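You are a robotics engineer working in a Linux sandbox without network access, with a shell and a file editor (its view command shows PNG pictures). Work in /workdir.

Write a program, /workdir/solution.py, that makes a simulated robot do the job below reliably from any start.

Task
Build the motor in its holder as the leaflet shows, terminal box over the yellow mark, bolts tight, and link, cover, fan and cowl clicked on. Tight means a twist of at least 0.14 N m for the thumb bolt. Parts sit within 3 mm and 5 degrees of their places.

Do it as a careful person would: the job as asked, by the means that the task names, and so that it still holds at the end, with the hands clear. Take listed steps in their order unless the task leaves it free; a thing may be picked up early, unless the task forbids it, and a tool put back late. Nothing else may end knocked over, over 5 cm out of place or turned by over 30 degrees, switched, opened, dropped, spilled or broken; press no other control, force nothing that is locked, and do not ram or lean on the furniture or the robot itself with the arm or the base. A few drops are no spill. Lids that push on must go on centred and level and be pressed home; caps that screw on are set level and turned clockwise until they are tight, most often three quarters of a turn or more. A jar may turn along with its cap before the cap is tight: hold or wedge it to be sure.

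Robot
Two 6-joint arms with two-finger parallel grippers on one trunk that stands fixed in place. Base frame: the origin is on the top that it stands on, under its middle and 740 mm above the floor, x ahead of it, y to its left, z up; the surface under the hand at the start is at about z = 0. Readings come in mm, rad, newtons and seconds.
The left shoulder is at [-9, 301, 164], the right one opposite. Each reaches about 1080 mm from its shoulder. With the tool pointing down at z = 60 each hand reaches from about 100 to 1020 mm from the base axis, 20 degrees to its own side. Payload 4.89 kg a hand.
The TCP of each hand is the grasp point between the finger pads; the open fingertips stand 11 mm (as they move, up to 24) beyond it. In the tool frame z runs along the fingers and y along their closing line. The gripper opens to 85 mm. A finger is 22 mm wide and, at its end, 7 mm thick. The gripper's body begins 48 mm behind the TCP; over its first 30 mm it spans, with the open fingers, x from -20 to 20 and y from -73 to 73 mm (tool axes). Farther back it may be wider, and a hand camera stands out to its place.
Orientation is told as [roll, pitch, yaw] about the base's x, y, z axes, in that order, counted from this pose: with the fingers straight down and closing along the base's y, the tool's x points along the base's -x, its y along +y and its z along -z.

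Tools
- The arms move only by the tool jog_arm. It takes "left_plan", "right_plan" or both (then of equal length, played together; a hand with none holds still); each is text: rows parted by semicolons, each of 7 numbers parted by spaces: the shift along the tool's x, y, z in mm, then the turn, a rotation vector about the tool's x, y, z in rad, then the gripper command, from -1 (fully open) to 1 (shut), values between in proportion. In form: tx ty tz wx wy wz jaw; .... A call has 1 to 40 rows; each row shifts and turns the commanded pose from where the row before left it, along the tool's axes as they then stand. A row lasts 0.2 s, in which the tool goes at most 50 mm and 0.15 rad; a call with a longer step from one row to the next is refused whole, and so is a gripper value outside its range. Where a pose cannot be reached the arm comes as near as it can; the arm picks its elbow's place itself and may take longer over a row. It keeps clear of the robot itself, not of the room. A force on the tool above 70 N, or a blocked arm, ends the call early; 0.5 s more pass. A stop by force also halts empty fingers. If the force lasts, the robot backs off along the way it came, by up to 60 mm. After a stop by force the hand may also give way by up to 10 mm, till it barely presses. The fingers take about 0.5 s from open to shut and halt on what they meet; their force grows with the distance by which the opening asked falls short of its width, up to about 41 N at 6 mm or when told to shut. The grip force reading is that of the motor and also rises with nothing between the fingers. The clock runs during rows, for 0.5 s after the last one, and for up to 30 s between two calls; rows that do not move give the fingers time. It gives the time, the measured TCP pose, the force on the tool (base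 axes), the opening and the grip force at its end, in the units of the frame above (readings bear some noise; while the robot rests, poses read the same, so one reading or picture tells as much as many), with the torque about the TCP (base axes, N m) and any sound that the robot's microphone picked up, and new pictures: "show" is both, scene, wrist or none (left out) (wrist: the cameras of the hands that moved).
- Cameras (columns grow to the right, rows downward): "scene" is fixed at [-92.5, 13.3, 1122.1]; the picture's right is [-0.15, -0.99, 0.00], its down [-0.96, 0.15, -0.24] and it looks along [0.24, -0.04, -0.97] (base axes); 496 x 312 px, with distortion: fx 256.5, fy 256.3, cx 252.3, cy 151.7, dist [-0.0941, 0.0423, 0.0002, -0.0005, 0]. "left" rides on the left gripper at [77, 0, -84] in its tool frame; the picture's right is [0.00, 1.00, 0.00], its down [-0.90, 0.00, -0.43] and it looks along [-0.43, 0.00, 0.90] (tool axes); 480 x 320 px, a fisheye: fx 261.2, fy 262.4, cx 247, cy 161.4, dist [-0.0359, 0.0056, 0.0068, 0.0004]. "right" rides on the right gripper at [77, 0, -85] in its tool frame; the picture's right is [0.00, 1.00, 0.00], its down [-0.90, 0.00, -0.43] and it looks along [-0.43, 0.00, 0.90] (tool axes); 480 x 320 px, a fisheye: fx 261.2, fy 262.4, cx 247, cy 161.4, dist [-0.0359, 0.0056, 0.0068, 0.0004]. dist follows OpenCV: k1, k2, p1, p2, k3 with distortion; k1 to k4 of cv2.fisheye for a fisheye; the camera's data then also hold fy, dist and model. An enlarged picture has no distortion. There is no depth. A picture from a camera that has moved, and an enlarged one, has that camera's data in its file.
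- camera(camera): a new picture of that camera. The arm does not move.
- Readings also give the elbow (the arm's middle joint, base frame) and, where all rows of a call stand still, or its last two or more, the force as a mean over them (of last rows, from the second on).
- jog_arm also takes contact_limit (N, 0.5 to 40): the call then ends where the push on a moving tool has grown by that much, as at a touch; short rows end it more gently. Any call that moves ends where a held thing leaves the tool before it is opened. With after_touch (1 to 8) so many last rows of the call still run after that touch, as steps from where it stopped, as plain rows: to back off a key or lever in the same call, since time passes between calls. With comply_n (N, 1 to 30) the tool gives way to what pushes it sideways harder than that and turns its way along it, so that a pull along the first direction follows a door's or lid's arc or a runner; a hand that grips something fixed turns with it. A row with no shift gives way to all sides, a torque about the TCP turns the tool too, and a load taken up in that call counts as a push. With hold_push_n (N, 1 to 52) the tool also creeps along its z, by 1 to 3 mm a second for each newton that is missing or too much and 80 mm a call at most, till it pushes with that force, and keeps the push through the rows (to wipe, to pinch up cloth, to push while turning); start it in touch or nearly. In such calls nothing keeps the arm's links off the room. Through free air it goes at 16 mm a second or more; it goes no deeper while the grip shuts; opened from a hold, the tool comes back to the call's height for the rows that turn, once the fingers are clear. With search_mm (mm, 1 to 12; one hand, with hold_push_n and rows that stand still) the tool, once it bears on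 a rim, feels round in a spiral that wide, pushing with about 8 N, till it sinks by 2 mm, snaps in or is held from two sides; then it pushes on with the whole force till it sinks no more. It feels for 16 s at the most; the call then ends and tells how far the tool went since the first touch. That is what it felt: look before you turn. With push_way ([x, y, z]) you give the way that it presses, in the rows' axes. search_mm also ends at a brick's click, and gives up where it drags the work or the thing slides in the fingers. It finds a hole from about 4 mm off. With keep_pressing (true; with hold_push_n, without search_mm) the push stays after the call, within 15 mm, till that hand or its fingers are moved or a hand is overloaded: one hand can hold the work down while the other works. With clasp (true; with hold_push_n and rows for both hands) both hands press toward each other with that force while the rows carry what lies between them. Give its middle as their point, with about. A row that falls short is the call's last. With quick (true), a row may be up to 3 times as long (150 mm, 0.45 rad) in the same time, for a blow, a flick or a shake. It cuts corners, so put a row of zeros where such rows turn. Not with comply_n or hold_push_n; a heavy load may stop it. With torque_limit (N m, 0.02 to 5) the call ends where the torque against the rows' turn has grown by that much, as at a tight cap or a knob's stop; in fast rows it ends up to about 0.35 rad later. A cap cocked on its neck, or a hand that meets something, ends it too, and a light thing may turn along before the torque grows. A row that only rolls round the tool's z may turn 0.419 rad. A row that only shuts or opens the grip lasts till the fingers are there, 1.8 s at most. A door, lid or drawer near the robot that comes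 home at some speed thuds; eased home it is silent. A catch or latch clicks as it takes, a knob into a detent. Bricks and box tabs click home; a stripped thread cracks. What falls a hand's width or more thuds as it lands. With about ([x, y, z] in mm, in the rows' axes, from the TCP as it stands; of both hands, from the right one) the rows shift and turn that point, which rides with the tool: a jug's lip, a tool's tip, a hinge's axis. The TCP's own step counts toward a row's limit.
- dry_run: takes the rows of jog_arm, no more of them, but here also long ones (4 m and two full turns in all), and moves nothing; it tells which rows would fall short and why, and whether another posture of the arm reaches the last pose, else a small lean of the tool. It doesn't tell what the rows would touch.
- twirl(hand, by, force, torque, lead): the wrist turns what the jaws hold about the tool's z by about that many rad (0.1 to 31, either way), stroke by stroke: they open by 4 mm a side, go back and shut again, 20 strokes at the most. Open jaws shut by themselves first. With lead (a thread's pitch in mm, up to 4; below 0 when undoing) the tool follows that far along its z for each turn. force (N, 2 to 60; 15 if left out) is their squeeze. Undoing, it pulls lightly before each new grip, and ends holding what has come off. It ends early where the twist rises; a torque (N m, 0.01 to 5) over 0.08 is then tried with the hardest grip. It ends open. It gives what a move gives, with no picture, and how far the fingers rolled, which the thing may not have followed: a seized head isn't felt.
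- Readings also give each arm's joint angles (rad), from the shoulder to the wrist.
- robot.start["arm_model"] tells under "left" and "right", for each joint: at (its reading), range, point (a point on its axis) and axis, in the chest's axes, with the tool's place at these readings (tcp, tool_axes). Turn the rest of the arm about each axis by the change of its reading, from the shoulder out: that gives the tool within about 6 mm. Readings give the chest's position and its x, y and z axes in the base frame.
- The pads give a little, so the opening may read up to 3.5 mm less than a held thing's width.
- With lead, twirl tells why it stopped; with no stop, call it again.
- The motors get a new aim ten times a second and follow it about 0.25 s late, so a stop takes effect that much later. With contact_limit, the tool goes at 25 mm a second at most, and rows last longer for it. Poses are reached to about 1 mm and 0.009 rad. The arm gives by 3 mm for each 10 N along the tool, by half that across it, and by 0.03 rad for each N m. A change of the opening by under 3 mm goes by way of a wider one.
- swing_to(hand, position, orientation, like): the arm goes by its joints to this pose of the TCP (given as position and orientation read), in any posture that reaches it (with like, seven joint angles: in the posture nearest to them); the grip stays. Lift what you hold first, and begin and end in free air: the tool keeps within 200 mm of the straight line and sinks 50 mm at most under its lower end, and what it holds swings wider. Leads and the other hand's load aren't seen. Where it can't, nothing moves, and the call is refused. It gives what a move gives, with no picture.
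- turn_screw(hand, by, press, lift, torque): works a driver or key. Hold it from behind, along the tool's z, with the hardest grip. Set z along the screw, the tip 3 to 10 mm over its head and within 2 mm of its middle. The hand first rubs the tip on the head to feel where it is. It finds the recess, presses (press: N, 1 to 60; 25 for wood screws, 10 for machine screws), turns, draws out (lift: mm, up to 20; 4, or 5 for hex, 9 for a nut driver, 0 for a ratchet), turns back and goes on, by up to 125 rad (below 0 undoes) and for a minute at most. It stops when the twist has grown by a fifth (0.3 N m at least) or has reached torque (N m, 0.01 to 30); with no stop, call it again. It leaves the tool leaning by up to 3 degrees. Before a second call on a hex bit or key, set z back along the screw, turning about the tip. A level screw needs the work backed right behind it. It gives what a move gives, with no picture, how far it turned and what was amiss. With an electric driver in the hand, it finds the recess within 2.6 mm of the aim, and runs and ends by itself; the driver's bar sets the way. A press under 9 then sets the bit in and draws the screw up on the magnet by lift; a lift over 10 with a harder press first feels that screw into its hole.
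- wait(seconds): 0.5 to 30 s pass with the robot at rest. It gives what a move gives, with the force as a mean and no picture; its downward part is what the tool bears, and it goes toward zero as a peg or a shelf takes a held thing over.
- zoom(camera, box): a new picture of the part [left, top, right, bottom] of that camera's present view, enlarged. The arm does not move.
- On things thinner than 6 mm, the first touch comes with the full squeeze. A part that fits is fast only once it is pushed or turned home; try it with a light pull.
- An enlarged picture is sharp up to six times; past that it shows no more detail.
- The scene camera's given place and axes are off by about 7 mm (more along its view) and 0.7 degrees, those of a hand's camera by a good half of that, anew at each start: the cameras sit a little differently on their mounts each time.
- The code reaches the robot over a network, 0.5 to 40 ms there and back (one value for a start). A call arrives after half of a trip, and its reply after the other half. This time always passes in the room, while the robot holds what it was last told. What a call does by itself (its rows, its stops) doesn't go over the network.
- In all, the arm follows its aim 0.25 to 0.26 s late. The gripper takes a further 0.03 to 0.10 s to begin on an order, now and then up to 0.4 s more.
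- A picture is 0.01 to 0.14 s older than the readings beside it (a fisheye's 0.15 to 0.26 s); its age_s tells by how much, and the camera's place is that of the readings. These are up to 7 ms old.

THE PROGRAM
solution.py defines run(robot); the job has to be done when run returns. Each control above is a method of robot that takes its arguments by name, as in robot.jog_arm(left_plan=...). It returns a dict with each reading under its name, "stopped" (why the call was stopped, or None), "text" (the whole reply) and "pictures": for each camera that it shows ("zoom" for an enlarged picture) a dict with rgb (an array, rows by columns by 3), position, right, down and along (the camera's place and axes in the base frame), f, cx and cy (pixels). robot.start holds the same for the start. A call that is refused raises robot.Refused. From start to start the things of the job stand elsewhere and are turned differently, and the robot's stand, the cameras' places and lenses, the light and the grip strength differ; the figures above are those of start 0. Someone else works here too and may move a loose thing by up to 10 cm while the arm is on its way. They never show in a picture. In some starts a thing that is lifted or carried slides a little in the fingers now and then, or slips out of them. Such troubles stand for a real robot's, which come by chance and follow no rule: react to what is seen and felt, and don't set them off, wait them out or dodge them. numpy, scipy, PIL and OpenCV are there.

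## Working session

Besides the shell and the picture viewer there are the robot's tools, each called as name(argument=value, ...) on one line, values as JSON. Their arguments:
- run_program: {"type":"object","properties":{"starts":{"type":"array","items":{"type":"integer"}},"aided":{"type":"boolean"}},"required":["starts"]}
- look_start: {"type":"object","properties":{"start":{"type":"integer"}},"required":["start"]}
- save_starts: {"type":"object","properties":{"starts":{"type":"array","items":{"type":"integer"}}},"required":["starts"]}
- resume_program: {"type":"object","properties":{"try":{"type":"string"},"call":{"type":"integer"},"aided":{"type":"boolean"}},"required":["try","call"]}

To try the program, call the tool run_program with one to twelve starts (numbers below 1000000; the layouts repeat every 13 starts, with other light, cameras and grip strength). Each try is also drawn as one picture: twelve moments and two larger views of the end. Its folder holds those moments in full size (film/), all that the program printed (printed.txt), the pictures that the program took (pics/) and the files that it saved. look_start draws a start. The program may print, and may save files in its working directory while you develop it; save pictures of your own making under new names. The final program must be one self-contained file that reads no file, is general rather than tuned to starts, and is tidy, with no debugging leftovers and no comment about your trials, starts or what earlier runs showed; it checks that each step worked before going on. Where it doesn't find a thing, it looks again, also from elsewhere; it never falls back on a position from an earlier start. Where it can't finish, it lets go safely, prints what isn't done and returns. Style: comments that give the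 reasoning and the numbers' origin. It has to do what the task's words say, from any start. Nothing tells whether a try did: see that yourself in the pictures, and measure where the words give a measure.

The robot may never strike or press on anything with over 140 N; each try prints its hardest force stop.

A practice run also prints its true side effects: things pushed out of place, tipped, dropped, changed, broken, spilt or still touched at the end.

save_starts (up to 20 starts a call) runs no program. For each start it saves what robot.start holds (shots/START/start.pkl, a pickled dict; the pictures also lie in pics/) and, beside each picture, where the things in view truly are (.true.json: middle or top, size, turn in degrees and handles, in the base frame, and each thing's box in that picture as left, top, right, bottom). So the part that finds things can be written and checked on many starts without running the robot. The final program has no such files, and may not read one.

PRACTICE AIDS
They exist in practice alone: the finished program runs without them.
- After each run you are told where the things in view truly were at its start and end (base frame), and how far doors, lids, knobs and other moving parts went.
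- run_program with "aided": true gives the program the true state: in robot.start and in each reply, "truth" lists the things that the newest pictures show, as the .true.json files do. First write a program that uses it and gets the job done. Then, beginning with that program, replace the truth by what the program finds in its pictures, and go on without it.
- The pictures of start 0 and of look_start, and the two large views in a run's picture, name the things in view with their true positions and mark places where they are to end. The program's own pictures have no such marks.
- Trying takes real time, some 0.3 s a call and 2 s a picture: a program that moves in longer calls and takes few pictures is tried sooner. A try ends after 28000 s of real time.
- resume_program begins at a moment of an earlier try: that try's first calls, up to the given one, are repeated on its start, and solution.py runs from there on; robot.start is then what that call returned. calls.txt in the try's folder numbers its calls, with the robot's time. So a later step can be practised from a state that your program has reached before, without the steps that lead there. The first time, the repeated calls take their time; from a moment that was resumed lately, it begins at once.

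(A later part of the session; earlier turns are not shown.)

```bash
cd /workdir; cat src/a_head.py src/b_motion.py
```

```text
import functools
import itertools

import cv2
import numpy as np
from scipy.spatial.distance import cdist
from scipy.spatial.transform import Rotation

# ---------------------------------------------------------------------------
# Poses: 4 x 4 matrices in the base frame, mm and rad
# ---------------------------------------------------------------------------

DOWN = np.diag([-1.0, 1.0, -1.0, 1.0])      # the tool's axes at orientation [0, 0, 0]
DEG = np.pi / 180


def pose(x=0.0, y=0.0, z=0.0, yaw=0.0, pitch=0.0, roll=0.0):
    T = np.eye(4)
    T[:3, :3] = Rotation.from_euler('xyz', [roll, pitch, yaw]).as_matrix()
    T[:3, 3] = x, y, z
    return T


def nudge(v):
    """The pose that shifts by v[:3] and turns by the rotation vector v[3:]."""
    T = np.eye(4)
    T[:3, :3] = Rotation.from_rotvec(v[3:]).as_matrix()
    T[:3, 3] = v[:3]
    return T


def inv(T):
    return np.linalg.inv(T)


def apply(T, points):
    return np.asarray(points, float) @ T[:3, :3].T + T[:3, 3]


def as_vector(T):
    return np.r_[T[:3, 3], Rotation.from_matrix(T[:3, :3]).as_rotvec()]


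def wrap(angle, period=2 * np.pi):
    return (angle + period / 2) % period - period / 2


def yaw_of(T):
    return np.arctan2(T[1, 0], T[0, 0])


def tilt_of(T):
    return np.arccos(np.clip(T[2, 2], -1, 1))


def raised(T, dz):
    return pose(z=dz) @ T


def at_height(T, z):
    return raised(T, z - T[2, 3])


def norm(v):
    return np.linalg.norm(v, axis=-1)


def unit(v):
    return v / (norm(v)[..., None] + 1e-12)


class Trouble(Exception):
    """A step did not work out; the caller may try it again."""


# ---------------------------------------------------------------------------
# The arms: kinematics, clearance and moves
# ---------------------------------------------------------------------------

# Link lengths, read from robot.start["arm_model"].
SHOULDER_Z, UPPER_ARM, FOREARM, WRIST, HAND = 164.0, 425.0, 392.0, 100.0, 242.0
SHOULDER_SIDE, HAND_SIDE = 138.0, 134.0      # offsets from the plane of the forearm
STIFFNESS = 2.7                              # N for each mm that the tool is told to go too far

# The robot is modelled by balls (x, y, z, radius), sized so that they touch within about 10 mm
# of where dry_run refuses. These are the camera mast between the arms: foot, bracket and pole.
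MAST = np.array([[0, 0, 5, 51], [0, 0, 28, 51], [-3, 0, 77, 38], [-35, 0, 77, 38], [-67, 0, 77, 38]]
                + [[-5 - 0.235 * h, 0, 130 + h, 16] for h in range(0, 600, 20)], float)


def tip_reach(opening):
    """How far the fingertips stand beyond the TCP: they swing on 57 mm links."""
    return np.sqrt(57.0 ** 2 - (opening / 2 - 5.4) ** 2) - 32.6


def hand_balls(opening):
    """The hand and its camera in the tool frame."""
    half, tip = opening / 2, tip_reach(opening)
    balls = [[0, 0, -80, 40], [0, 0, -115, 45], [0, 0, -150, 45], [0, 0, -185, 45],
             [0, 0, -220, 45], [0, 0, -255, 45], [80, 0, -98, 22], [52, 0, -112, 22]]
    for s in (-1, 1):
        balls += [[x, s * (half + 3.5), tip - z, 4] for x in (-7, 0, 7) for z in (3.5, 10, 17)]
        balls += [[0, s * (half + 8), tip - 30, 11], [0, s * (half + 14), tip - 52, 17],
                  [0, s * (42 + half / 4), -61, 21]]
    return np.array(balls, float)


def gap(balls, others):
    """The least distance between two sets of balls."""
    return (cdist(balls[:, :3], others[:, :3]) - balls[:, 3:] - others[:, 3]).min()


def moved_balls(T, balls):
    return np.column_stack([apply(T, balls[:, :3]), balls[:, 3]])


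def ball_chain(a, b, radius, count):
    return np.append(a, radius) + np.outer(np.arange(count) / (count - 1), np.append(b - a, 0))


class Arm:
    """One arm. It keeps track of the commanded pose (aim), from which jog_arm's rows count."""

    def __init__(self, robot, side, readings):
        self.robot, self.side, self.readings = robot, side, readings
        self.sign = 1 if side == 'left' else -1
        self.base = np.array([60.0, 420.0 * self.sign, SHOULDER_Z])
        self.aim = self.measured()
        self.opening = 85.0         # as commanded
        self.mount = None           # the camera's pose in the tool frame, once calibrated
        self.heard = ''

    # Readings

    def read(self, name):
        return np.array(self.readings[self.side + '_' + name], float)

    def measured(self):
        roll, pitch, yaw = self.read('orientation')
        return pose(*self.read('position'), yaw, pitch, roll) @ DOWN

    def width(self):
        return float(self.read('grip_width'))

    def call(self, tool, **arguments):
        reply = getattr(self.robot, tool)(**arguments)
        self.readings.update(reply)
        self.heard += str(reply.get('heard', ''))
        return reply

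    # Geometry

    def posture(self, T):
        """For a tool pose, elbow up: the arm's heading, its last joint's angle (twist), the
        wrist's distance from the shoulder (span) and the links' balls. None if out of reach."""
        along = T[:3, 2]
        knuckle = T[:3, 3] - HAND * along
        dx, dy = (knuckle - self.base)[:2]
        reach = np.hypot(dx, dy)
        if reach < HAND_SIDE + 10:
            return None
        heading = np.arctan2(dy, dx) + self.sign * np.arcsin(HAND_SIDE / reach)
        out = np.array([np.cos(heading), np.sin(heading), 0])
        side = self.sign * np.array([out[1], -out[0], 0])
        link = unit(self.sign * np.cross(side, along))
        wrist = knuckle - WRIST * link - HAND_SIDE * side
        r, z = (wrist - self.base) @ out, wrist[2] - SHOULDER_Z
        span = np.hypot(r, z)
        if not 100 < span < UPPER_ARM + FOREARM - 10:
            return None
        lift = np.arctan2(z, r) + np.arccos(
            (UPPER_ARM ** 2 + span ** 2 - FOREARM ** 2) / (2 * UPPER_ARM * span))
        elbow = self.base + UPPER_ARM * (np.cos(lift) * out + [0, 0, np.sin(lift)])
        offset = SHOULDER_SIDE * side
        upper = np.vstack([[*self.base[:2], 16, 105], ball_chain(self.base * [1, 1, 0], self.base, 76, 5),
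                           ball_chain(self.base, self.base + 1.1 * offset, 80, 5),
                           ball_chain(self.base + offset, elbow + offset, 45, 12)])
        lower = np.vstack([ball_chain(elbow + offset, elbow, 50, 4), ball_chain(elbow, wrist, 43, 12),
                           ball_chain(wrist, knuckle - WRIST * link, 36, 6),
                           ball_chain(knuckle - (WRIST + 28) * link, knuckle, 39, 6)])
        twist = np.arctan2(np.cross(link, T[:3, 0]) @ along, -link @ T[:3, 0])
        return dict(heading=heading, twist=twist, span=span, upper=upper, lower=lower)

    def balls(self, T):
        p = self.posture(T)
        return np.vstack([p['upper'], p['lower'], moved_balls(T, hand_balls(85))])

    def clearance(self, T, hand, around):
        """The room (mm) that arm and hand have at a tool pose, from the arm itself and from the
        balls around. The last joint ends at 175 degrees; dry_run stops the span at 153 mm."""
        p = self.posture(T)
        if p is None or abs(p['twist']) > 168 * DEG or abs(p['heading']) > 165 * DEG:
            return -100.0
        hand = moved_balls(T, hand)
        return min(p['span'] - 153, gap(hand, p['upper']), gap(np.vstack([hand, p['lower']]), around))

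    def coordinates(self, T):
        """x, y, z, yaw, pitch, roll, with the yaw counted as the last joint has to go."""
        roll, pitch, yaw = Rotation.from_matrix((T @ DOWN)[:3, :3]).as_euler('xyz')
        p = self.posture(T)
        middle = p['heading'] + p['twist'] if p else 0.0
        return np.r_[T[:3, 3], middle + wrap(yaw - middle), pitch, roll]

    def path(self, targets, step=45.0, turn=0.14):
        """The poses of the rows that lead from the aim through the targets in straight lines."""
        poses, a = [], self.coordinates(self.aim)
        for b in map(self.coordinates, targets):
            n = int(np.ceil(max(norm((b - a)[:3]) / step, np.abs(b - a)[3:].sum() / turn) - 1e-6))
            poses += [pose(*(a + (b - a) * i / n)) @ DOWN for i in range(1, n + 1)]
            a = b
        return poses or [self.aim]

    def polar(self, heading, reach, z):
        """Tool down, last joint in its middle; the heading counts outward from straight ahead."""
        return pose(*self.base[:2], z, self.sign * heading) @ pose(reach, -self.sign * HAND_SIDE) @ DOWN

    def parking_way(self):
        """Up, then round the base toward the mast: that turns the shoulder, which stands out
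        sideways, to the back and leaves the table about this arm's foot to the other arm."""
        return [self.polar(-heading * DEG, 300 - heading, 620) for heading in (50, 67, 84, 100)]

    # Moves

    def plan(self, poses):
        jaw = np.clip(1 - self.opening / 42.5, -1, 1)
        rows = [np.r_[as_vector(inv(a) @ b), jaw] for a, b in zip([self.aim] + poses, poses)]
        return {self.side + '_plan': ';'.join(' '.join('%.5f' % v for v in row) for row in rows)}

    def can_go(self, targets):
        try:
            reply = self.robot.dry_run(**self.plan(self.path(targets, 400, 0.7)))
        except self.robot.Refused:
            return False
        return 'fall short' not in reply['text']

    def follow(self, poses, **options):
        """Jog through the poses. Gives why it stopped, or None; after a stop or a push the
        commanded pose is where the tool got to."""
        for i in range(0, len(poses), 40):
            rows = poses[i:i + 40]
            reply = self.call('jog_arm', **self.plan(rows), **options)
            stop = reply['stopped'] or ('out of reach' if 'out of reach' in reply['text'] else None)
            self.aim = self.measured() if stop or 'hold_push_n' in options else rows[-1]
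            if stop and 'left the tool' in stop:
                raise Trouble('it slipped out of the fingers')
            if stop:
                return stop
        return None

    def move(self, *targets, step=45.0):
        """Go through free air; a last row that stands still lets the arm catch up."""
        poses = self.path(targets, step)
        stop = self.follow(poses + poses[-1:])
        if norm((self.measured() - targets[-1])[:3, 3]) > 6:
            self.aim = self.measured()
            raise Trouble('the %s arm did not get there (%s)' % (self.side, stop))

    def settle(self, T):
        """Go to T exactly. Part of the error is a drift of the aim and part is drawn anew at each
        approach (0.6 mm), so only 60 % of it is corrected at a time."""
        self.move(T, step=15)
        for _ in range(3):
            error = (self.measured() - T)[:3, 3]
            if norm(error[:2]) < 0.65:
                break
            self.aim = pose(*(0.6 * error)) @ self.aim
            self.move(raised(T, 2), T)

    def lower(self, T, step=1.6):
        """Go to T at 8 mm/s, where a touch on steel stays gentle. True if it touched."""
        return self.follow(self.path([T], step), contact_limit=6) is not None

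    def press(self, force):
        """Push down with about this force and ease off again. Gives how far the tool sank."""
        before = self.measured()[2, 3]
        self.follow(self.path([raised(self.aim, -force / STIFFNESS)], 1.3))
        self.follow([at_height(self.aim, self.measured()[2, 3])])
        return before - self.measured()[2, 3]

    def set_opening(self, opening):
        self.opening = opening
        self.follow([self.aim])
```

```bash
cd /workdir; cat src/c_vision.py src/d_parts.py
```

```text
# ---------------------------------------------------------------------------
# Pictures, and fitting the edges of a known shape to them
# ---------------------------------------------------------------------------

# The hand camera in the tool frame as its data give it; the true mount is calibrated.
MOUNT = np.array([[0, -0.90278, -0.43010, 77.0], [1, 0, 0, 0],
                  [0, -0.43010, 0.90278, -84.6], [0, 0, 0, 1]])


def tone(colours):
    """The root of the colours, so that edges in dark and in bright places count alike."""
    return 16 * np.sqrt(colours + 4)


def edge_tensor(image):
    gy, gx = np.gradient(tone(image), axis=(0, 1))
    return np.dstack([(gx * gx).sum(2), 2 * (gx * gy).sum(2), (gy * gy).sum(2)])


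def edginess(tensor, nx, ny):
    """Near 1 where an edge is well over the grain and within some 15 degrees of this normal."""
    across = tensor @ np.float32([nx * nx, nx * ny, ny * ny])
    return across / (across + 12 * (tensor[..., 0] + tensor[..., 2] - across) + 9)


def likeness(colours, paint):
    """How well colours fit a paint, from 0 to 1. Ratios stand up to the cameras' exposure."""
    r, g, b = np.moveaxis(colours, -1, 0) + 4
    tint = np.maximum(r, b) / np.minimum(r, b)
    measure, none, full = {'red': (r / g, 1.15, 1.4), 'blue': (b / r, 1.2, 1.6),
                           'yellow': (np.minimum(r, g) / b, 1.25, 1.5),
                           'grey': (tint, 1.7, 1.45), 'black': (g * tint, 130, 90)}[paint]
    return np.clip((measure - none) / (full - none), 0, 1)


class View:
    """An enlarged picture of a hand camera. The tool's place comes from the readings, its axes
    from the camera's data, which tell them ten times finer."""

    def __init__(self, picture, position, mount, opening):
        self.picture, self.mount, self.opening = picture, mount, opening
        self.image = cv2.GaussianBlur(np.asarray(picture['rgb'], np.float32), (0, 0), 0.8)
        axes = np.eye(4)
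        axes[:3, :3] = np.transpose([picture[k] for k in ('right', 'down', 'along')])
        self.tool = nudge(np.r_[position, as_vector(axes @ inv(MOUNT))[3:]])
        self.tensor = edge_tensor(cv2.GaussianBlur(self.image, (0, 0), 1.0))

    @property
    def camera(self):
        return self.tool @ self.mount

    def pixels(self, points):
        """Where points, given in the camera's frame, lie in the picture."""
        p = self.picture
        return points[..., :2] / np.maximum(points[..., 2:], 1.0) * p['f'] + [p['cx'], p['cy']]

    def project(self, points):
        return self.pixels(apply(inv(self.camera), points))

    def inside(self, uv, margin=2):
        rows, columns = self.image.shape[:2]
        return np.all((uv > margin) & (uv < [columns - 1 - margin, rows - 1 - margin]), axis=-1)

    def colours(self, uv):
        """Bilinear samples of the picture."""
        rows, columns = self.image.shape[:2]
        uv = np.clip(uv, 0, [columns - 1.001, rows - 1.001])
        i, j = uv[..., 1].astype(int), uv[..., 0].astype(int)
        a, b = (uv[..., 1] - i)[..., None], (uv[..., 0] - j)[..., None]
        im = self.image
        return ((1 - a) * ((1 - b) * im[i, j] + b * im[i, j + 1])
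                + a * ((1 - b) * im[i + 1, j] + b * im[i + 1, j + 1]))

    def unhidden(self, points):
        """Which points, given in the base frame, the hand itself does not hide."""
        half, tip = self.opening / 2, tip_reach(self.opening)
        hand = [box(0, 0, 42, 80, -90, -46)]
        for s in (-1, 1):
            hand += [box(0, s * (half + 3.5), 24, 9, tip - 40, tip + 1),
                     box(0, s * (half + 9), 20, 14, tip - 45, tip - 14),
                     box(0, s * (half + 12), 38, 46, tip - 80, tip - 37)]
        return ~hidden(hand, apply(inv(self.tool), points), self.mount[:3, 3])


def box(x, y, length, width, z0, z1):
    return 'box', np.array([x - length / 2, y - width / 2, z0]), np.array([x + length / 2, y + width / 2, z1])


def drum(x, y, radius, z0, z1):
    return ('drum',) + box(x, y, 2 * radius, 2 * radius, z0, z1)[1:]


def hidden(solids, points, eye):
    """Which points have one of the solids between them and the eye. Points within a solid
    count as seen: they belong to something that sits in a hollow part."""
    ray = unit(eye - points) + 1e-9
    covered = np.zeros(points.shape[:-1], bool)
    for kind, low, high in solids:
        low, high = low + 0.15, high - 0.15      # a solid does not hide its own edges
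        t0, t1 = (low - points) / ray, (high - points) / ray
        enter, leave = np.minimum(t0, t1).max(-1), np.maximum(t0, t1).min(-1)
        if kind == 'drum':
            offset = points[..., :2] - (low + high)[:2] / 2
            a = (ray[..., :2] ** 2).sum(-1)
            middle = -(offset * ray[..., :2]).sum(-1) / a
            chord = middle ** 2 - ((offset ** 2).sum(-1) - ((high[0] - low[0]) / 2) ** 2) / a
            half = np.sqrt(np.maximum(chord, 0))
            enter, leave = np.maximum(enter, middle - half), np.minimum(leave, middle + half)
        covered |= (leave > enter) & (enter > 0)
    return covered


def arc(radius, z, x=0.0, y=0.0, start=0.0, end=360.0, count=48):
    """Edge samples (point, tangent) along a level circle."""
    a = np.radians(start + (end - start) * (np.arange(count) + 0.5) / count)
    c, s = np.cos(a), np.sin(a)
    return np.c_[x + radius * c, y + radius * s, z + 0 * a, -s, c, 0 * a]


def line(a, b, count=8):
    a, b = np.array(a, float), np.array(b, float)
    return np.c_[a + np.linspace(0.12, 0.88, count)[:, None] * (b - a), np.tile(unit(b - a), (count, 1))]


def outline(corners, z, count=8):
    return np.vstack([line((*a, z), (*b, z), count) for a, b in zip(corners, corners[1:] + corners[:1])])


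def rectangle(x, y, length, width, z, count=8):
    signs = (-1, -1), (1, -1), (1, 1), (-1, 1)
    return outline([(x + i * length / 2, y + j * width / 2) for i, j in signs], z, count)


class Shape:
    """What a thing looks like: its sharp edges, the solids that it fills, the drums whose flanks
    show, and spots that bear its paint. It repeats after period degrees (0: it is round)."""

    def __init__(self, period, paint, spots, edges, solids, flanks=()):
        self.period, self.paint, self.spots = period, paint, spots[:, :3]
        self.edges, self.solids, self.flanks = np.vstack(edges), list(solids), list(flanks)
        self.radius, self.height = norm(self.edges[:, :2]).max(), self.edges[:, 2].max()

    def room(self, T, balls):
        """The least distance between the balls and the thing at T."""
        points, least = apply(inv(T), balls[:, :3]), np.inf
        for kind, low, high in self.solids:
            outside = np.maximum(low - points, points - high)
            if kind == 'drum':
                outside[:, 0] = norm((points - (low + high) / 2)[:, :2]) - (high - low)[0] / 2
                outside[:, 1] = 0
            least = min(least, (norm(np.maximum(outside, 0)) - balls[:, 3]).min())
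        return least

    def samples(self, eye):
        found = [self.edges]
        for _, low, high in self.flanks:
            middle, radius = (low + high)[:2] / 2, (high[0] - low[0]) / 2
            to_eye = eye[:2] - middle
            spread = np.arccos(min(radius / (norm(to_eye) + 1e-9), 1.0))
            for a in np.arctan2(to_eye[1], to_eye[0]) + np.array([-spread, spread]):
                at = middle + radius * np.array([np.cos(a), np.sin(a)])
                found.append(line((*at, low[2]), (*at, high[2]), 10))
        return np.vstack(found)

    def drawn(self, view, T, others=None):
        """Pixels and normals of the edge samples with the thing at T, and which of them show
        (worked out only if the other things, pairs of shape and pose, are given)."""
        to_camera = inv(view.camera) @ T
        eye = inv(to_camera)[:3, 3]
        s = self.samples(eye)
        uv = view.pixels(apply(to_camera, s[:, :3]))
        if others is None:
            return uv, None, None
        tangent = unit(view.pixels(apply(to_camera, s[:, :3] + 0.1 * s[:, 3:])) - uv)
        points = apply(T, s[:, :3])
        shows = view.inside(uv) & ~hidden(self.solids, s[:, :3], eye) & view.unhidden(points)
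        for shape, at in others:
            shows &= ~hidden(shape.solids, apply(inv(at), points), apply(inv(at), view.camera[:3, 3]))
        return uv, tangent[:, ::-1] * [1, -1], shows


def edge_profiles(view, uv, normal, reach):
    """Edge strength along each normal, every half pixel."""
    steps = np.arange(-np.ceil(reach) - 1.5, np.ceil(reach) + 1.75, 0.5)
    grid = uv[:, None] + steps[:, None] * normal[:, None]
    along = normal[:, None, ::-1] * [1, -1]
    profile = tone(sum(view.colours(grid + k * along) for k in (-1.5, 0, 1.5)) / 3)
    return steps[1:-1], norm(profile[:, 2:] - profile[:, :-2])


def nearest_edges(view, uv, normal, reach):
    """For each sample the offset (pixels) of the likeliest edge within reach, and its weight."""
    steps, g = edge_profiles(view, uv, normal, reach)
    before, at, after, steps = g[:, :-2], g[:, 1:-1], g[:, 2:], steps[1:-1]
    weight = at ** 2 / (at ** 2 + 4.0 ** 2)      # the grain of a plain surface gives about 1
    merit = ((at >= before) & (at > after)) * np.sqrt(at) * weight * np.exp(-(steps / reach) ** 2)
    best = np.arange(len(uv)), merit.argmax(1)
    curve = np.minimum(before[best] - 2 * at[best] + after[best], -1e-6)
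    offset = steps[best[1]] + np.clip(0.25 * (before[best] - after[best]) / curve, -0.5, 0.5)
    return offset, weight[best] * (merit[best] > 0)


def fit_edges(views, draw, spread, reaches, start=None):
    """Gauss-Newton on parameters x, with a prior of this spread about zero, so that the edges
    of draw(x, view, full) meet those of the pictures. Gives x and the share of edges met."""
    spread = np.array(spread, float)
    x = np.zeros(len(spread)) if start is None else np.array(start, float)
    for reach in reaches:
        matches = []
        for view in views:
            uv, normal, shows = draw(x, view, True)
            offset, weight = nearest_edges(view, uv[shows], normal[shows], reach)
            slopes = [((draw(x + step, view, False)[0] - uv) * normal).sum(1)[shows] / 1e-3
                      for step in np.diag(spread) * 1e-3]
            matches.append(np.c_[offset, weight, np.transpose(slopes)])
        matches = np.vstack(matches)
        offset, weight, J = matches[:, 0], matches[:, 1], matches[:, 2:]
        change = np.zeros(len(x))
        for scale in (reach, reach / 2, reach / 4, reach / 4):
            w = weight / (1 + ((offset - J @ change) / scale) ** 2) ** 2
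            change = np.linalg.solve((J.T * w) @ J + np.eye(len(x)), (J.T * w) @ offset - x / spread)
        x = x + change * spread
    met = weight * (np.abs(offset - J @ change) < 1.2)
    return x, met.sum() / max(len(met), 20)


def likely_shifts(view, uv, normal, reach):
    """Slide the drawn edges over the picture by up to reach pixels: the best (score, shift)s."""
    r = int(reach)
    tensor = np.pad(view.tensor, ((r, r), (r, r), (0, 0)))
    total = np.zeros((2 * r + 1, 2 * r + 1), np.float32)
    for (j, i), (nx, ny) in zip(np.round(uv).astype(int), normal):
        total += edginess(tensor[i:i + 2 * r + 1, j:j + 2 * r + 1], nx, ny)
    rows, columns = np.nonzero(total == cv2.dilate(total, np.ones((7, 7))))
    best = np.argsort(-total[rows, columns])[:2]
    return [(total[i, j] / max(len(uv), 20), np.array([j - r, i - r]))
            for i, j in zip(rows[best], columns[best])]


def locate(view, shape, guesses, reach, spread, others=()):
    """The pose that fits the picture best, within reach (mm) of one of the guesses, and the share
    of its edges met. spread: how far x, y, z and the turns about them may change, in base axes."""
    spread = np.maximum(spread, 1e-5)
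    middle = shape.edges[:, :3].mean(0)

    def varied(T, x):
        pivot = pose(*apply(T, middle))
        return pivot @ nudge(x) @ inv(pivot) @ T

    starts = []
    for T in guesses:
        uv, normal, shows = shape.drawn(view, T, others)
        at = apply(T, middle)
        slopes = (view.project(at + np.eye(3)) - view.project(at)).T
        pixels = min(reach * norm(slopes).max() + 2, 100)
        for score, shift in likely_shifts(view, uv[shows], normal[shows], pixels):
            move = spread[:3] * (np.linalg.pinv(slopes * spread[:3]) @ shift)
            starts.append((score, pose(*move) @ T))
    fits = []
    for _, T in sorted(starts, key=lambda s: -s[0])[:4]:
        def draw(x, v, full):
            return shape.drawn(v, varied(T, x), others if full else None)
        x, share = fit_edges([view], draw, spread, (8, 6, 4, 3, 2.5))
        fits.append((varied(T, x), share))
    return max(fits, key=lambda f: f[1])


class TableMap:
    """A wide picture redrawn as plans of the table at several heights. In such a plan a level
    edge has its true shape wherever it lies, so a shape can be slid over the whole of it."""

    CELL = 1.25     # mm, about a pixel of the wide pictures

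    def __init__(self, view, middle, radius):
        steps = np.arange(-radius, radius, self.CELL)
        self.view, self.grid = view, np.dstack(np.meshgrid(middle[0] + steps, middle[1] + steps))
        self.plan, self.layer = functools.cache(self.plan), functools.cache(self.layer)

    def plan(self, z):
        uv = self.view.project(np.dstack([self.grid, np.full(self.grid.shape[:2], z)]))
        image = cv2.remap(self.view.image, np.float32(uv), None, cv2.INTER_LINEAR)
        seen = np.float32(self.view.inside(uv, 3))
        return image, edge_tensor(image) * seen[..., None], seen

    def layer(self, z, what):
        """The evidence at a height for a paint, or for an edge with its normal at this angle."""
        image, tensor, seen = self.plan(z)
        if isinstance(what, str):
            return np.pad(likeness(image, what) * seen, 80)
        edges = edginess(tensor, np.cos(what * DEG), np.sin(what * DEG))
        return np.pad(edges - 0.7 * cv2.blur(edges, (15, 15)), 80)       # clutter counts for less

    def total(self, points, whats):
        n = len(self.grid)
        cells = np.round(points[:, :2] / self.CELL).astype(int) + 80
        return sum(self.layer(3 * round(z / 3), what)[i:i + n, j:j + n]
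                   for (j, i), z, what in zip(cells, points[:, 2], whats)) / len(points)

    def candidates(self, shape, floor, count=3):
        """The likeliest poses of a shape that stands at this height."""
        level = shape.edges[np.abs(shape.edges[:, 5]) < 0.1]
        yaws = np.radians(np.arange(0, shape.period or 1, 10))
        scores = []
        for T in (pose(z=floor, yaw=yaw) for yaw in yaws):
            normals = np.degrees(np.arctan2(level[:, 4], level[:, 3]) + yaw_of(T)) + 90
            edges = self.total(apply(T, level[:, :3]), np.round(normals / 15) % 12 * 15)
            paint = self.total(apply(T, shape.spots), itertools.repeat(shape.paint))
            scores.append(edges * (paint + 0.1))
        best, turn = np.max(scores, axis=0), np.argmax(scores, axis=0)
        peaks = np.argwhere((best == cv2.dilate(best, np.ones((21, 21)))) & (best > 0.08))
        peaks = sorted(map(tuple, peaks), key=lambda cell: -best[cell])[:count]
        return [(best[cell], pose(*self.grid[cell], floor, yaws[turn[cell]])) for cell in peaks]


# ---------------------------------------------------------------------------
# The kit. Sizes are measured in enlarged pictures. Each part's frame has its origin under its
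# middle, z up, x along the ears and the terminal box (or the yellow mark) toward -y.
# ---------------------------------------------------------------------------

BOLT_X, SOCKET_Y = 40.0, -41.2


def eared_edges(z, hole):
    """The outline of a 56 mm disc with its two drilled ears."""
    edges = [arc(28, z, 0, 0, 20, 160, 20), arc(28, z, 0, 0, 200, 340, 20)]
    for s in (-1, 1):
        edges += [arc(8, z, s * BOLT_X, 0, -90 * s, 180 - 90 * s, 10), arc(hole, z, s * BOLT_X, count=12)]
        edges += [line((s * 28, y, z), (s * BOLT_X, y, z), 5) for y in (-8, 8)]
    return edges


def eared_solids(z):
    return [drum(0, 0, 28, 0, z), box(0, 0, 2 * BOLT_X, 16, 0, z),
            drum(-BOLT_X, 0, 8, 0, z), drum(BOLT_X, 0, 8, 0, z)]


def turned(paint, spots, edges, *steps):
    """A round part from its edges and its steps (radius, z0, z1)."""
    solids = [drum(0, 0, *step) for step in steps]
    return Shape(0, paint, spots, edges, solids, solids)


def block_edges(length, width, z0, z1):
    corners = [(i * length / 2, j * width / 2) for i in (-1, 1) for j in (-1, 1)]
    return ([rectangle(0, 0, length, width, z, 10) for z in (z0, z1)]
            + [line((*c, z0), (*c, z1), 6) for c in corners])


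PINS = [drum(i * 40.1, j * 12.6, 4, 7, 54) for i in (-1, 1) for j in (-1, 1)]
HOLDER = Shape(360, 'yellow', rectangle(0, -49.1, 54, 12, 7.5, 4),
               [rectangle(0, -49.1, 60.3, 18.25, 7.5, 16), rectangle(0, -4.15, 139.8, 108.6, 7.2),
                arc(30.1, 37.4), arc(19.3, 36.4)],
               [drum(0, 0, 30.1, 0, 36.4), box(0, -4.15, 139.8, 108.6, 0, 7.2)] + PINS, PINS)
BLOCK = Shape(180, 'grey', rectangle(0, 0, 140, 40, 34, 4), block_edges(150, 50, 0, 34),
              [box(0, 0, 150, 50, 0, 34)])
DRIVE_SHIELD = Shape(180, 'blue', arc(25.7, 14, count=16),
                     eared_edges(13.1, 3.05) + [arc(23.3, 16.3), arc(21.0, 16.3), arc(17.5, 18),
                                                arc(14.25, 18), arc(5.73, 12.4, count=24)],
                     eared_solids(12.4))
BEARING = turned('red', arc(9.1, 8, count=16),
                 [arc(13, 7.7), arc(11.1, 8), arc(7.2, 8), arc(5.2, 7.7, count=24)], (13, 0, 7.7))
STATOR = Shape(360, 'yellow', np.r_[arc(26.2, 40, count=12), line((-4, -48.8, 25), (4, -48.8, 25), 4)],
               eared_edges(40, 3.6) + [arc(24.5, 40), rectangle(0, SOCKET_Y, 25, 19, 25),
                                       rectangle(0, -48.8, 10.1, 2.75, 25, 4)],
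               eared_solids(40) + [box(0, SOCKET_Y, 25, 19, 10, 25)])
LINK = Shape(360, 'red', np.r_[line((-8, -7, 20), (-8, 3, 20), 4), line((8, -7, 20), (8, 3, 20), 4)],
             block_edges(21.8, 15.9, 7, 19.6) + [rectangle(0, -6, 10.1, 3.8, 20.1)]
             + [line((x, -8.1, 7), (x, -8.1, 20)) for x in (-5.05, 5.05)],
             [box(0, 0, 21.8, 15.9, 7, 19.6)])
COVER = Shape(180, 'black', rectangle(0, 0, 22, 16, 25, 4), block_edges(29.9, 24, 0, 24.5),
              [box(0, 0, 29.9, 24, 0, 24.5)])
ROTOR = turned('grey', arc(11, 64, count=16),
               [arc(4, 107, count=16), arc(5, 92.6, count=20), arc(15.85, 63.2)],
               (3.95, 92.6, 107), (4.96, 63.2, 92.6), (15.85, 42, 63.2))
SLEEVE = turned('yellow', arc(6.7, 10, count=16), [arc(8, 10), arc(5.3, 9.9)], (8, 0, 10))
REAR_SHIELD = Shape(180, 'grey', arc(14, 20, count=16),
                    eared_edges(19.9, 3.4) + [arc(25.2, 25), arc(23.5, 25), arc(5.65, 20, count=24)],
                    eared_solids(19.9))
BOLT = turned('black', arc(6, 77, count=12), [arc(9.85, 77), arc(9.85, 65.1)],
              (9.85, 65.1, 77), (2.8, 32, 65.1))
FAN = Shape(0, 'grey', arc(6, 18, count=12), [arc(7.5, 18), arc(4.25, 18, count=32), arc(21.5, 2)],
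            [drum(0, 0, 7.5, 0, 18), drum(0, 0, 21.5, 0, 2)], [drum(0, 0, 7.5, 10, 18)])
COWL = turned('blue', np.r_[arc(24.8, 25, count=12), arc(5, 25, count=4)],
              [arc(27.95, 25), arc(9, 25, count=24), arc(21.65, 25)], (27.95, 0, 25))
```

```bash
cd /workdir; cat tmp/det.py tools/common.py dev/dbg.py dev/e9.py dev/e7.py; cat old/src_a/d_parts.py | tail -70; cat /tmp/bash_jobs.1000/60487a6d8eff/stdout | tail -30
```

```text
exec(open('/workdir/tools/common.py').read())
from multiprocessing import Pool
MID=[(x,y*s) for s in (-1,1) for y in (70,-270) for x in (70,310)]
def one(s):
    L=load(21,s);V=[vw(r) for r in L.values() if r['name']=='zoom']
    th={(t['name'],tuple(t['centre'])):t for r in L.values() for t in r.get('truth',[])}
    th.update({(t['name'],tuple(t['centre'])):t for t in truth0(s)})
    out={k:[] for k in KIND};t=time.process_time()
    for i,(v,m) in enumerate(zip(V,MID)):
        M=TableMap(v,m,230)
        for k,sh in KIND.items(): out[k]+=[(a,T,i) for a,T in M.candidates(sh,FLOOR.get(k,0))]
    return s,out,list(th.values()),time.process_time()-t
if __name__=='__main__':
    cv2.setNumThreads(1)
    with Pool(2) as p:R=p.map(one,starts(21))
    pickle.dump(R,open('/workdir/tmp/det.pkl','wb'));print('cpu',R[0][3])
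    for k in KIND:
        row=[]
        for s,out,th,_ in R:
            tr=[tpose(t) for t in th if t['name']==k] or [max(out[k],key=lambda c:c[0])[1]]
            hit=lambda T,P:norm((T-P)[:2,3])<16 and (not KIND[k].period or abs(wrap(yaw_of(T)-yaw_of(P),KIND[k].period*DEG))<.3)
            good=min(max([a for a,T,i in out[k] if hit(T,P)]+[0]) for P in tr);bad=max([a for a,T,i in out[k] if not any(hit(T,P) for P in tr)]+[0])
            row.append('%2d/%2d%s'%(good*100,bad*100,'!' if bad>good*.8 else ' '))
        print('%-14s'%k,' '.join(row))
import pickle,glob,sys,os,json,re,time,collections
import numpy as np, cv2
np.set_printoptions(precision=2,suppress=True,linewidth=200)
for _f in sorted(glob.glob('/workdir/src/*.py')): exec(compile(open(_f).read(),_f,'exec'))
def rundir(run,start=None): return glob.glob('/workdir/runs/%03d_start%s'%(run,'*' if start is None else start))[0]
def starts(run): return sorted(int(d.split('start')[-1]) for d in glob.glob('/workdir/runs/%03d_start*'%run))
def load(run,start=None):
    f=open(rundir(run,start)+'/log.pkl','rb');out={};last={}
    while True:
        try:n,name,k,r=pickle.load(f)
        except Exception:break
        if 'left_position' in r:last=r
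        r['name']=name;r['args']=k;r['last']=last;out[n]=r
    return out
def pic(r):
    p=dict(list(r['pictures'].values())[0]);p['rgb']=cv2.imdecode(p['rgb'],1);return p
def vw(r,mounts=None):
    s=r['args']['camera'];v=View(pic(r),r['last'][s+'_position'],mounts[s] if mounts else MOUNT,r['last'][s+'_grip_width']);v.side=s;return v
def overlay(v,items,sc=2,others=(),gain=1.4):
    im=cv2.resize(np.clip(v.picture['rgb'][...,::-1]*float(gain),0,255).astype(np.uint8),None,fx=sc,fy=sc,interpolation=cv2.INTER_CUBIC if sc>=1 else cv2.INTER_AREA)
    for sh,T in items:
        uv,n,s=sh.drawn(v,T,others)
        for u in uv[s]: cv2.circle(im,tuple(np.round(((u+.5)*sc-.5)*16).astype(int)),int(12*max(sc,1)),(255,0,255),-1,cv2.LINE_AA,4)
    return im
def label(im,t):
    cv2.putText(im,t,(3,14),0,.45,(0,255,255),1);return im
def mont(ims,cols,out='/workdir/tmp/a.png'):
    h=max(i.shape[0] for i in ims);w=max(i.shape[1] for i in ims)
    M=np.zeros(((len(ims)+cols-1)//cols*h,cols*w,3),np.uint8)
    for k,i in enumerate(ims): M[k//cols*h:k//cols*h+i.shape[0],k%cols*w:k%cols*w+i.shape[1]]=i
    cv2.imwrite(out,M)
def truth0(layout):
    th={}
    for f in glob.glob(f'/workdir/shots/{layout%13}/pics/*.true.json'):
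        for t in json.load(open(f))['things']: th[(t['name'],tuple(t['centre']))]=t
    return list(th.values())
def tpose(t):
    T=pose(*t['centre'][:2],t['foot_top_z'][0],t['yaw']*DEG)
    return T@pose(0,12.5) if 'stator' in t['name'] else T
KIND={'drive shield':DRIVE_SHIELD,'ball bearing':BEARING,'small stator':STATOR,'delta link':LINK,'terminal cover':COVER,'rotor':ROTOR,'spacer sleeve':SLEEVE,'rear shield':REAR_SHIELD,'thumb bolt':BOLT,'fan':FAN,'fan cowl':COWL,'drilled block':BLOCK,'holder':HOLDER}
FLOOR={'ball bearing':13,'spacer sleeve':13,'rotor':4,'thumb bolt':4}

# ---- development only ----
import sys as _sys, pickle as _pickle, time as _time
class _Rec:
    def __init__(s,robot):
        s._r=robot;s.start=robot.start;s.Refused=robot.Refused;s.n=0;s.f=open('log.pkl','wb');s.truth={}
        s._t(robot.start)
    def _t(s,r):
        if 'truth' in r: s.truth=r['truth']
    def __getattr__(s,name):
        def f(**k):
            r=getattr(s._r,name)(**k);s.n+=1;s._t(r)
            q=dict(r)
            if q.get('pictures'):
                q['pictures']={c:dict(p,rgb=cv2.imencode('.png',np.asarray(p['rgb'],np.uint8))[1]) for c,p in q['pictures'].items()}
            _pickle.dump((s.n,name,k,q),s.f);s.f.flush()
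            side=k.get('hand') or ('left' if 'left_plan' in k else 'right')
            if side+'_position' in r:
                ex=' | '.join(l[:150] for l in r['text'].split('\n') if not l.startswith(('left_','right_','chest','clock','pictures','left joints','right joints','force stops')))
                print('   #%d %.0fs %s %s'%(s.n,r['clock'],name[:5],side[0]),r[side+'_position'],r[side+'_orientation'],'F',r.get(side+'_mean force',r[side+'_force']),'T',r[side+'_ft_torque'],'w',r[side+'_grip_width'],r[side+'_gripper_force'],{a:b for a,b in k.items() if 'plan' not in a} or '',ex)
            else: print('   #%d %s'%(s.n,name),k if name!='dry_run' else r['text'][:150])
            return r
        return f
_run=run
def run(robot):
    real=_sys.stdout
    _sys.stdout=open("out.txt","w",buffering=1)
    np.set_printoptions(precision=2,suppress=True,linewidth=200)
    t=_time.time()
    try: _run(_Rec(robot))
    finally:
        print('real time %.0f cpu %.0f'%(_time.time()-t,_time.process_time()))
        _sys.stdout=real
        print(''.join([l for l in open('out.txt') if not l.startswith(' ')][-6:])[-700:])
def run(robot):
    rd=dict(robot.start);R=Arm(robot,'right',rd);L=Arm(robot,'left',rd)
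    def look(A,X,rad):
        Xc=apply(inv(A.measured()@MOUNT),X);r=np.hypot(*Xc[:2])+1e-9
        u=[247,161]+259*np.arctan2(r,Xc[2])*Xc[:2]/r;h=max(36,261*np.arctan(rad/norm(Xc)))
        u=np.clip(u,h,[480-h,320-h]);robot.zoom(camera=A.side,box=[int(c) for c in np.r_[u-h,u+h]])
    for A in (L,R): A.move(at_height(A.aim,420))
    for A,B in ((R,L),(L,R)):
        B.move(*B.parking_way())
        if A is L:A.move(*A.parking_way()[::-1])
        for y in (70,-270):
            y*=A.sign
            A.move(pose(190,y+60*A.sign,420,-A.sign*90*DEG)@DOWN)
            for x in (70,310):look(A,[x,y,0],200)
FLAT=[3,3,0,0,0,.05]
class Job:
    def __init__(s,robot):
        s.robot=robot;s.rd=dict(robot.start)
        s.L=Arm(robot,'left',s.rd);s.Q=Arm(robot,'right',s.rd);s.L.other=s.Q;s.Q.other=s.L
        s.L.mount=s.Q.mount=MOUNT;s.parts=leaflet_steps();s.active=None
    def look(s,A,X,rad):
        Xc=apply(inv(A.measured()@A.mount),X);r=np.hypot(*Xc[:2])+1e-9
        u=[247,161]+259*np.arctan2(r,Xc[2])*Xc[:2]/r;h=max(36,261*rad/norm(Xc))
        b=np.clip(np.r_[u-h,u+h],0,[480,320]*2)
        v=View(s.robot.zoom(camera=A.side,box=[int(c) for c in b])['pictures']['zoom'],A.mount,A.width())
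        v.tool[:3,3]=A.read('position');return v
    def take(s,A):
        if s.active is A:return
        B=A.other
        B.move(at_height(B.aim,max(400,B.aim[2,3])),step=48);B.swing(-50*DEG,250,620);B.swing(-100*DEG,200,620)
        if s.active is not None: A.swing(-50*DEG,250,620)
        else: A.move(at_height(A.aim,400))
        A.move(pose(220,60*A.sign,400,-A.sign*90*DEG)@DOWN,pose(220,0,200,-A.sign*90*DEG)@DOWN,step=48);s.active=A
    def settle(s,A,T,tol=.45):
        for i in range(5):
            e=(T-A.measured())[:3,3]
            if norm(e[:2])<tol and abs(e[2])<.8:break
            G=pose(*e)@A.aim
            A.follow([raised(G,2),G,G])
    def pick(s,A,p,turn,lean=0):
        G=p.grip(turn*DEG,lean*DEG)
        base=lambda T:T if p.grips else pose(*T[:3,3])
        T=base(p.place)@G;top=p.place[2,3]+p.height
        A.jaw=-1
        A.move(at_height(A.aim,180),at_height(T,180),at_height(T,top+45))
        v=s.look(A,apply(p.place,[0,0,p.height*.8]),p.radius+14)
        P,q=locate(v,p.shape,[p.place],4,FLAT);print(p.name,'seen',as_vector(P),q,'moved',(P-p.place)[:3,3])
        p.place=P;T=base(P)@G
        A.jaw=1-(p.width+12)/42.5
        H=at_height(T,top+28);A.move(H);s.settle(A,H)
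        A.move(pose(*(T-H)[:3,3])@A.aim,step=10)
        A.set_opening(0);A.follow([A.aim]*2)
        p.held=inv(G);p.held[[0,2],3]=(inv(A.measured())@base(P))[[0,2],3]
        A.move(raised(A.aim,40),step=10)
    def inhand(s,A,p):
        v=s.look(A,apply(A.measured()@p.held,[0,0,p.height*.75]),max(p.radius,p.height*.3)+8)
        P,q=locate(v,p.shape,[v.tool@p.held],3,[2,2,2,.03,.03,.03 if p.grips else 0])
        h=inv(v.tool)@P;print(p.name,'in hand',q,'shift',(h-p.held)[:3,3],'rot',as_vector(h@inv(p.held))[3:]/DEG);return h
    def hover(s,A,p,turn,use=True):
        S=s.holder@p.seat@pose(yaw=turn*DEG)
        T=raised(S,p.entry+12)@inv(p.held);z=max(T[2,3],150+p.tips)
        A.move(at_height(A.aim,z),at_height(T,z),T)
        h=s.inhand(A,p)
        if use: p.held=h
        T=raised(S,p.entry+4)@inv(p.held)
        A.move(T);s.settle(A,T);p.S=S
    def left(s,A,p):
        e=(A.measured()@p.held-p.S)[:3,3];print(p.name,'off seat',e);return e[2]
    def down(s,A,d,step=1.2,**k):
        n=int(np.ceil(abs(d)/step));return A.follow([raised(A.aim,-d*(i+1)/n) for i in range(n)],**k)
    def release(s,A,p,m=10):
        A.set_opening(p.width+m);A.move(at_height(A.aim,max(p.S[2,3]+p.height+50,A.aim[2,3]+40,165 if s.parts[5].fitted else 0)),step=20);A.set_opening(85)
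        v=s.look(A,apply(p.S,[0,0,p.height*.8]),max(p.radius+12,30))
        P,q=locate(v,p.shape,[raised(p.S,d) for d in (-3,0,3,6)],3,[2,2,2,.03,.03,.03 if p.grips else 0])
        print(p.name,'result',q,as_vector(inv(s.holder)@P)*[1,1,1,57.3,57.3,57.3]);p.place=P;p.fitted=True
        print('truth',[(t['name'],t['centre'],t['foot_top_z'],t['tilt']) for t in s.robot.truth if np.hypot(*(t['centre'][:2]-s.holder[:2,3]))<60 and p.kind.split()[-1] in t['name']])
    def save(s,tag):
        _pickle.dump(dict(parts=[{k:v for k,v in p.__dict__.items() if k in('place','held','S','fitted')} for p in s.parts],holder=s.holder,arms=[(a.aim,a.jaw,a.mount) for a in (s.L,s.Q)],active=s.active.side),open(tag+'.pkl','wb'));print('SAVED',tag,s.robot.n)
    def load(s,f):
        d=_pickle.load(open(f,'rb'));s.holder=d['holder']
        for p,q in zip(s.parts,d['parts']):p.__dict__.update(q)
        for a,q in zip((s.L,s.Q),d['arms']):a.aim,a.jaw,a.mount=q
        s.active=s.L if d['active']=='left' else s.Q
def simple(J,A,p,pt,qt,use=True):
    J.take(A);J.pick(A,p,pt);J.hover(A,p,qt,use);J.save('h_'+p.name.replace(' ','_'))
    J.down(A,p.entry+9,contact_limit=6);e=J.left(A,p)
    if p.click:
        for i in range(4): J.down(A,2.5,1);J.left(A,p)
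        A.follow([at_height(A.aim,A.measured()[2,3])])
    J.release(A,p);J.save('d_'+p.name.replace(' ','_'))
                                            rectangle(0, -48.8, 10.1, 2.75, 25, 4)],
                    eared_solids(40) + [box(0, SOCKET_Y, 25, 19, 10, 25)]),
    'link': Shape(block_edges(21.8, 15.9, 7, 19.6) + [rectangle(0, -6, 10.1, 3.8, 20.1)]
                  + [line((x, -8.1, 7), (x, -8.1, 20)) for x in (-5.05, 5.05)],
                  [box(0, 0, 21.8, 15.9, 7, 19.6)]),
    'cover': Shape(block_edges(29.9, 24, 0, 24.5), [box(0, 0, 29.9, 24, 0, 24.5)]),
    'rotor': turned([arc(4, 107, count=16), arc(5, 92.6, count=20), arc(15.85, 63.2)],
                    (3.95, 92.6, 107), (4.96, 63.2, 92.6), (15.85, 42, 63.2)),
    'sleeve': turned([arc(8, 10), arc(5.3, 9.9)], (8, 0, 10)),
    'rear shield': Shape(eared_edges(19.9, 3.4) + [arc(25.2, 25), arc(23.5, 25), arc(5.65, 20, count=24)],
                         eared_solids(19.9)),
    'bolt': turned([arc(9.85, 77), arc(9.85, 65.1)], (9.85, 65.1, 77), (2.8, 32, 65.1)),
    'fan': Shape([arc(7.5, 18), arc(4.25, 18, count=32), arc(21.5, 2)],
                 [drum(0, 0, 7.5, 0, 18), drum(0, 0, 21.5, 0, 2)], [drum(0, 0, 7.5, 10, 18)]),
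    'cowl': turned([arc(27.95, 25), arc(9, 25, count=24), arc(21.65, 25)], (27.95, 0, 25)),
}


class Part:
    """One step of the leaflet.

    seat: the part's place in the holder's frame; entry: how far above it the fit begins;
    width, tips: what the fingers hold, and their tips' height on the part;
    grips: the hand's turns on the part (degrees; none: any); period: the part's symmetry;
    push: the force (N) that seats it; click: it has to click home."""

    def __init__(self, name, kind, radius, height, seat, entry, width, tips, grips=(), period=0,
                 push=8, click=False):
        self.name, self.kind, self.shape = name, kind, SHAPES[kind]
        self.radius, self.height, self.seat, self.entry = radius, height, pose(*seat), entry
        self.width, self.tips, self.grips, self.period = width, tips, grips, period
        self.push, self.click = push, click
        self.place = None           # where it was last seen
        self.fitted = False

    def grip(self, turn, lean=0.0):
        """The tool's pose in the part's frame. It leans about the fingers' closing line."""
        tips = pose(0, 0, self.tips + 11 * abs(np.sin(lean)), turn, lean)
        return tips @ DOWN @ pose(z=-tip_reach(self.width))

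    def balls(self):
        """The part as small balls in its own frame."""
        points = [self.shape.edges[::3, :3]]
        for _, low, high in self.shape.solids:
            middle = (low + high)[:2] / 2
            points.append(np.linspace([*middle, 0], [*middle, high[2]], 6))
        points = np.vstack(points)
        if self.height < 50:
            points = np.r_[points, points[::2] * [1, 1, 0]]
        return np.c_[points, np.full(len(points), 1.0)]


def leaflet_steps():
    return [
        Part('drive shield', 'drive shield', 48, 18, (0, 0, 34), 22, 56, 4.5, (0, 180), 180),
        Part('first bearing', 'bearing', 13, 8, (0, 0, 48), 6, 26, 0.5),
        Part('stator', 'stator', 53, 40, (0, 0, 48), 7, 56, 27.5, (0, 180), 360),
        Part('link', 'link', 14, 20, (0, SOCKET_Y, 67), 6, 22, 9, (90, -90), 360, 20, True),
        Part('cover', 'cover', 20, 25, (0, SOCKET_Y, 66), 21, 30, 8, (90, -90), 180, 20, True),
        Part('rotor', 'rotor', 16, 108, (0, 0, 14), 48, 10, 75),
        Part('sleeve', 'sleeve', 8, 10, (0, 0, 78), 45, 16, -2),
        Part('second bearing', 'bearing', 13, 8, (0, 0, 88), 35, 26, -2),
        Part('rear shield', 'rear shield', 48, 25, (0, 0, 85), 38, 56, 7, (0, 180), 180),
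        Part('first bolt', 'bolt', 10, 77, (-BOLT_X, 0, 40), 66, 20, 67),
        Part('second bolt', 'bolt', 10, 77, (BOLT_X, 0, 40), 66, 20, 67),
        Part('fan', 'fan', 22, 18, (0, 0, 107), 16, 15, 10.5, push=20, click=True),
        Part('cowl', 'cowl', 28, 25, (0, 0, 105), 22, 56, 8, push=20, click=True),
    ]


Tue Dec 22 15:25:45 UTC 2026
15:22:41 runs/021_start5/out.txt 15:22:43 runs/021_start8/out.txt 15:22:46 runs/021_start0/out.txt 15:22:47 runs/021_start4/out.txt 15:23:04 runs/021_start2/out.txt 15:23:07 runs/021_start9/out.txt 15:23:12 runs/021_start6/out.txt 15:23:12 runs/021_start3/out.txt 15:23:29 runs/021_start7/out.txt 15:23:30 runs/021_start12/out.txt 15:23:31 runs/021_start11/out.txt 15:23:31 runs/021_start10/out.txt 
```

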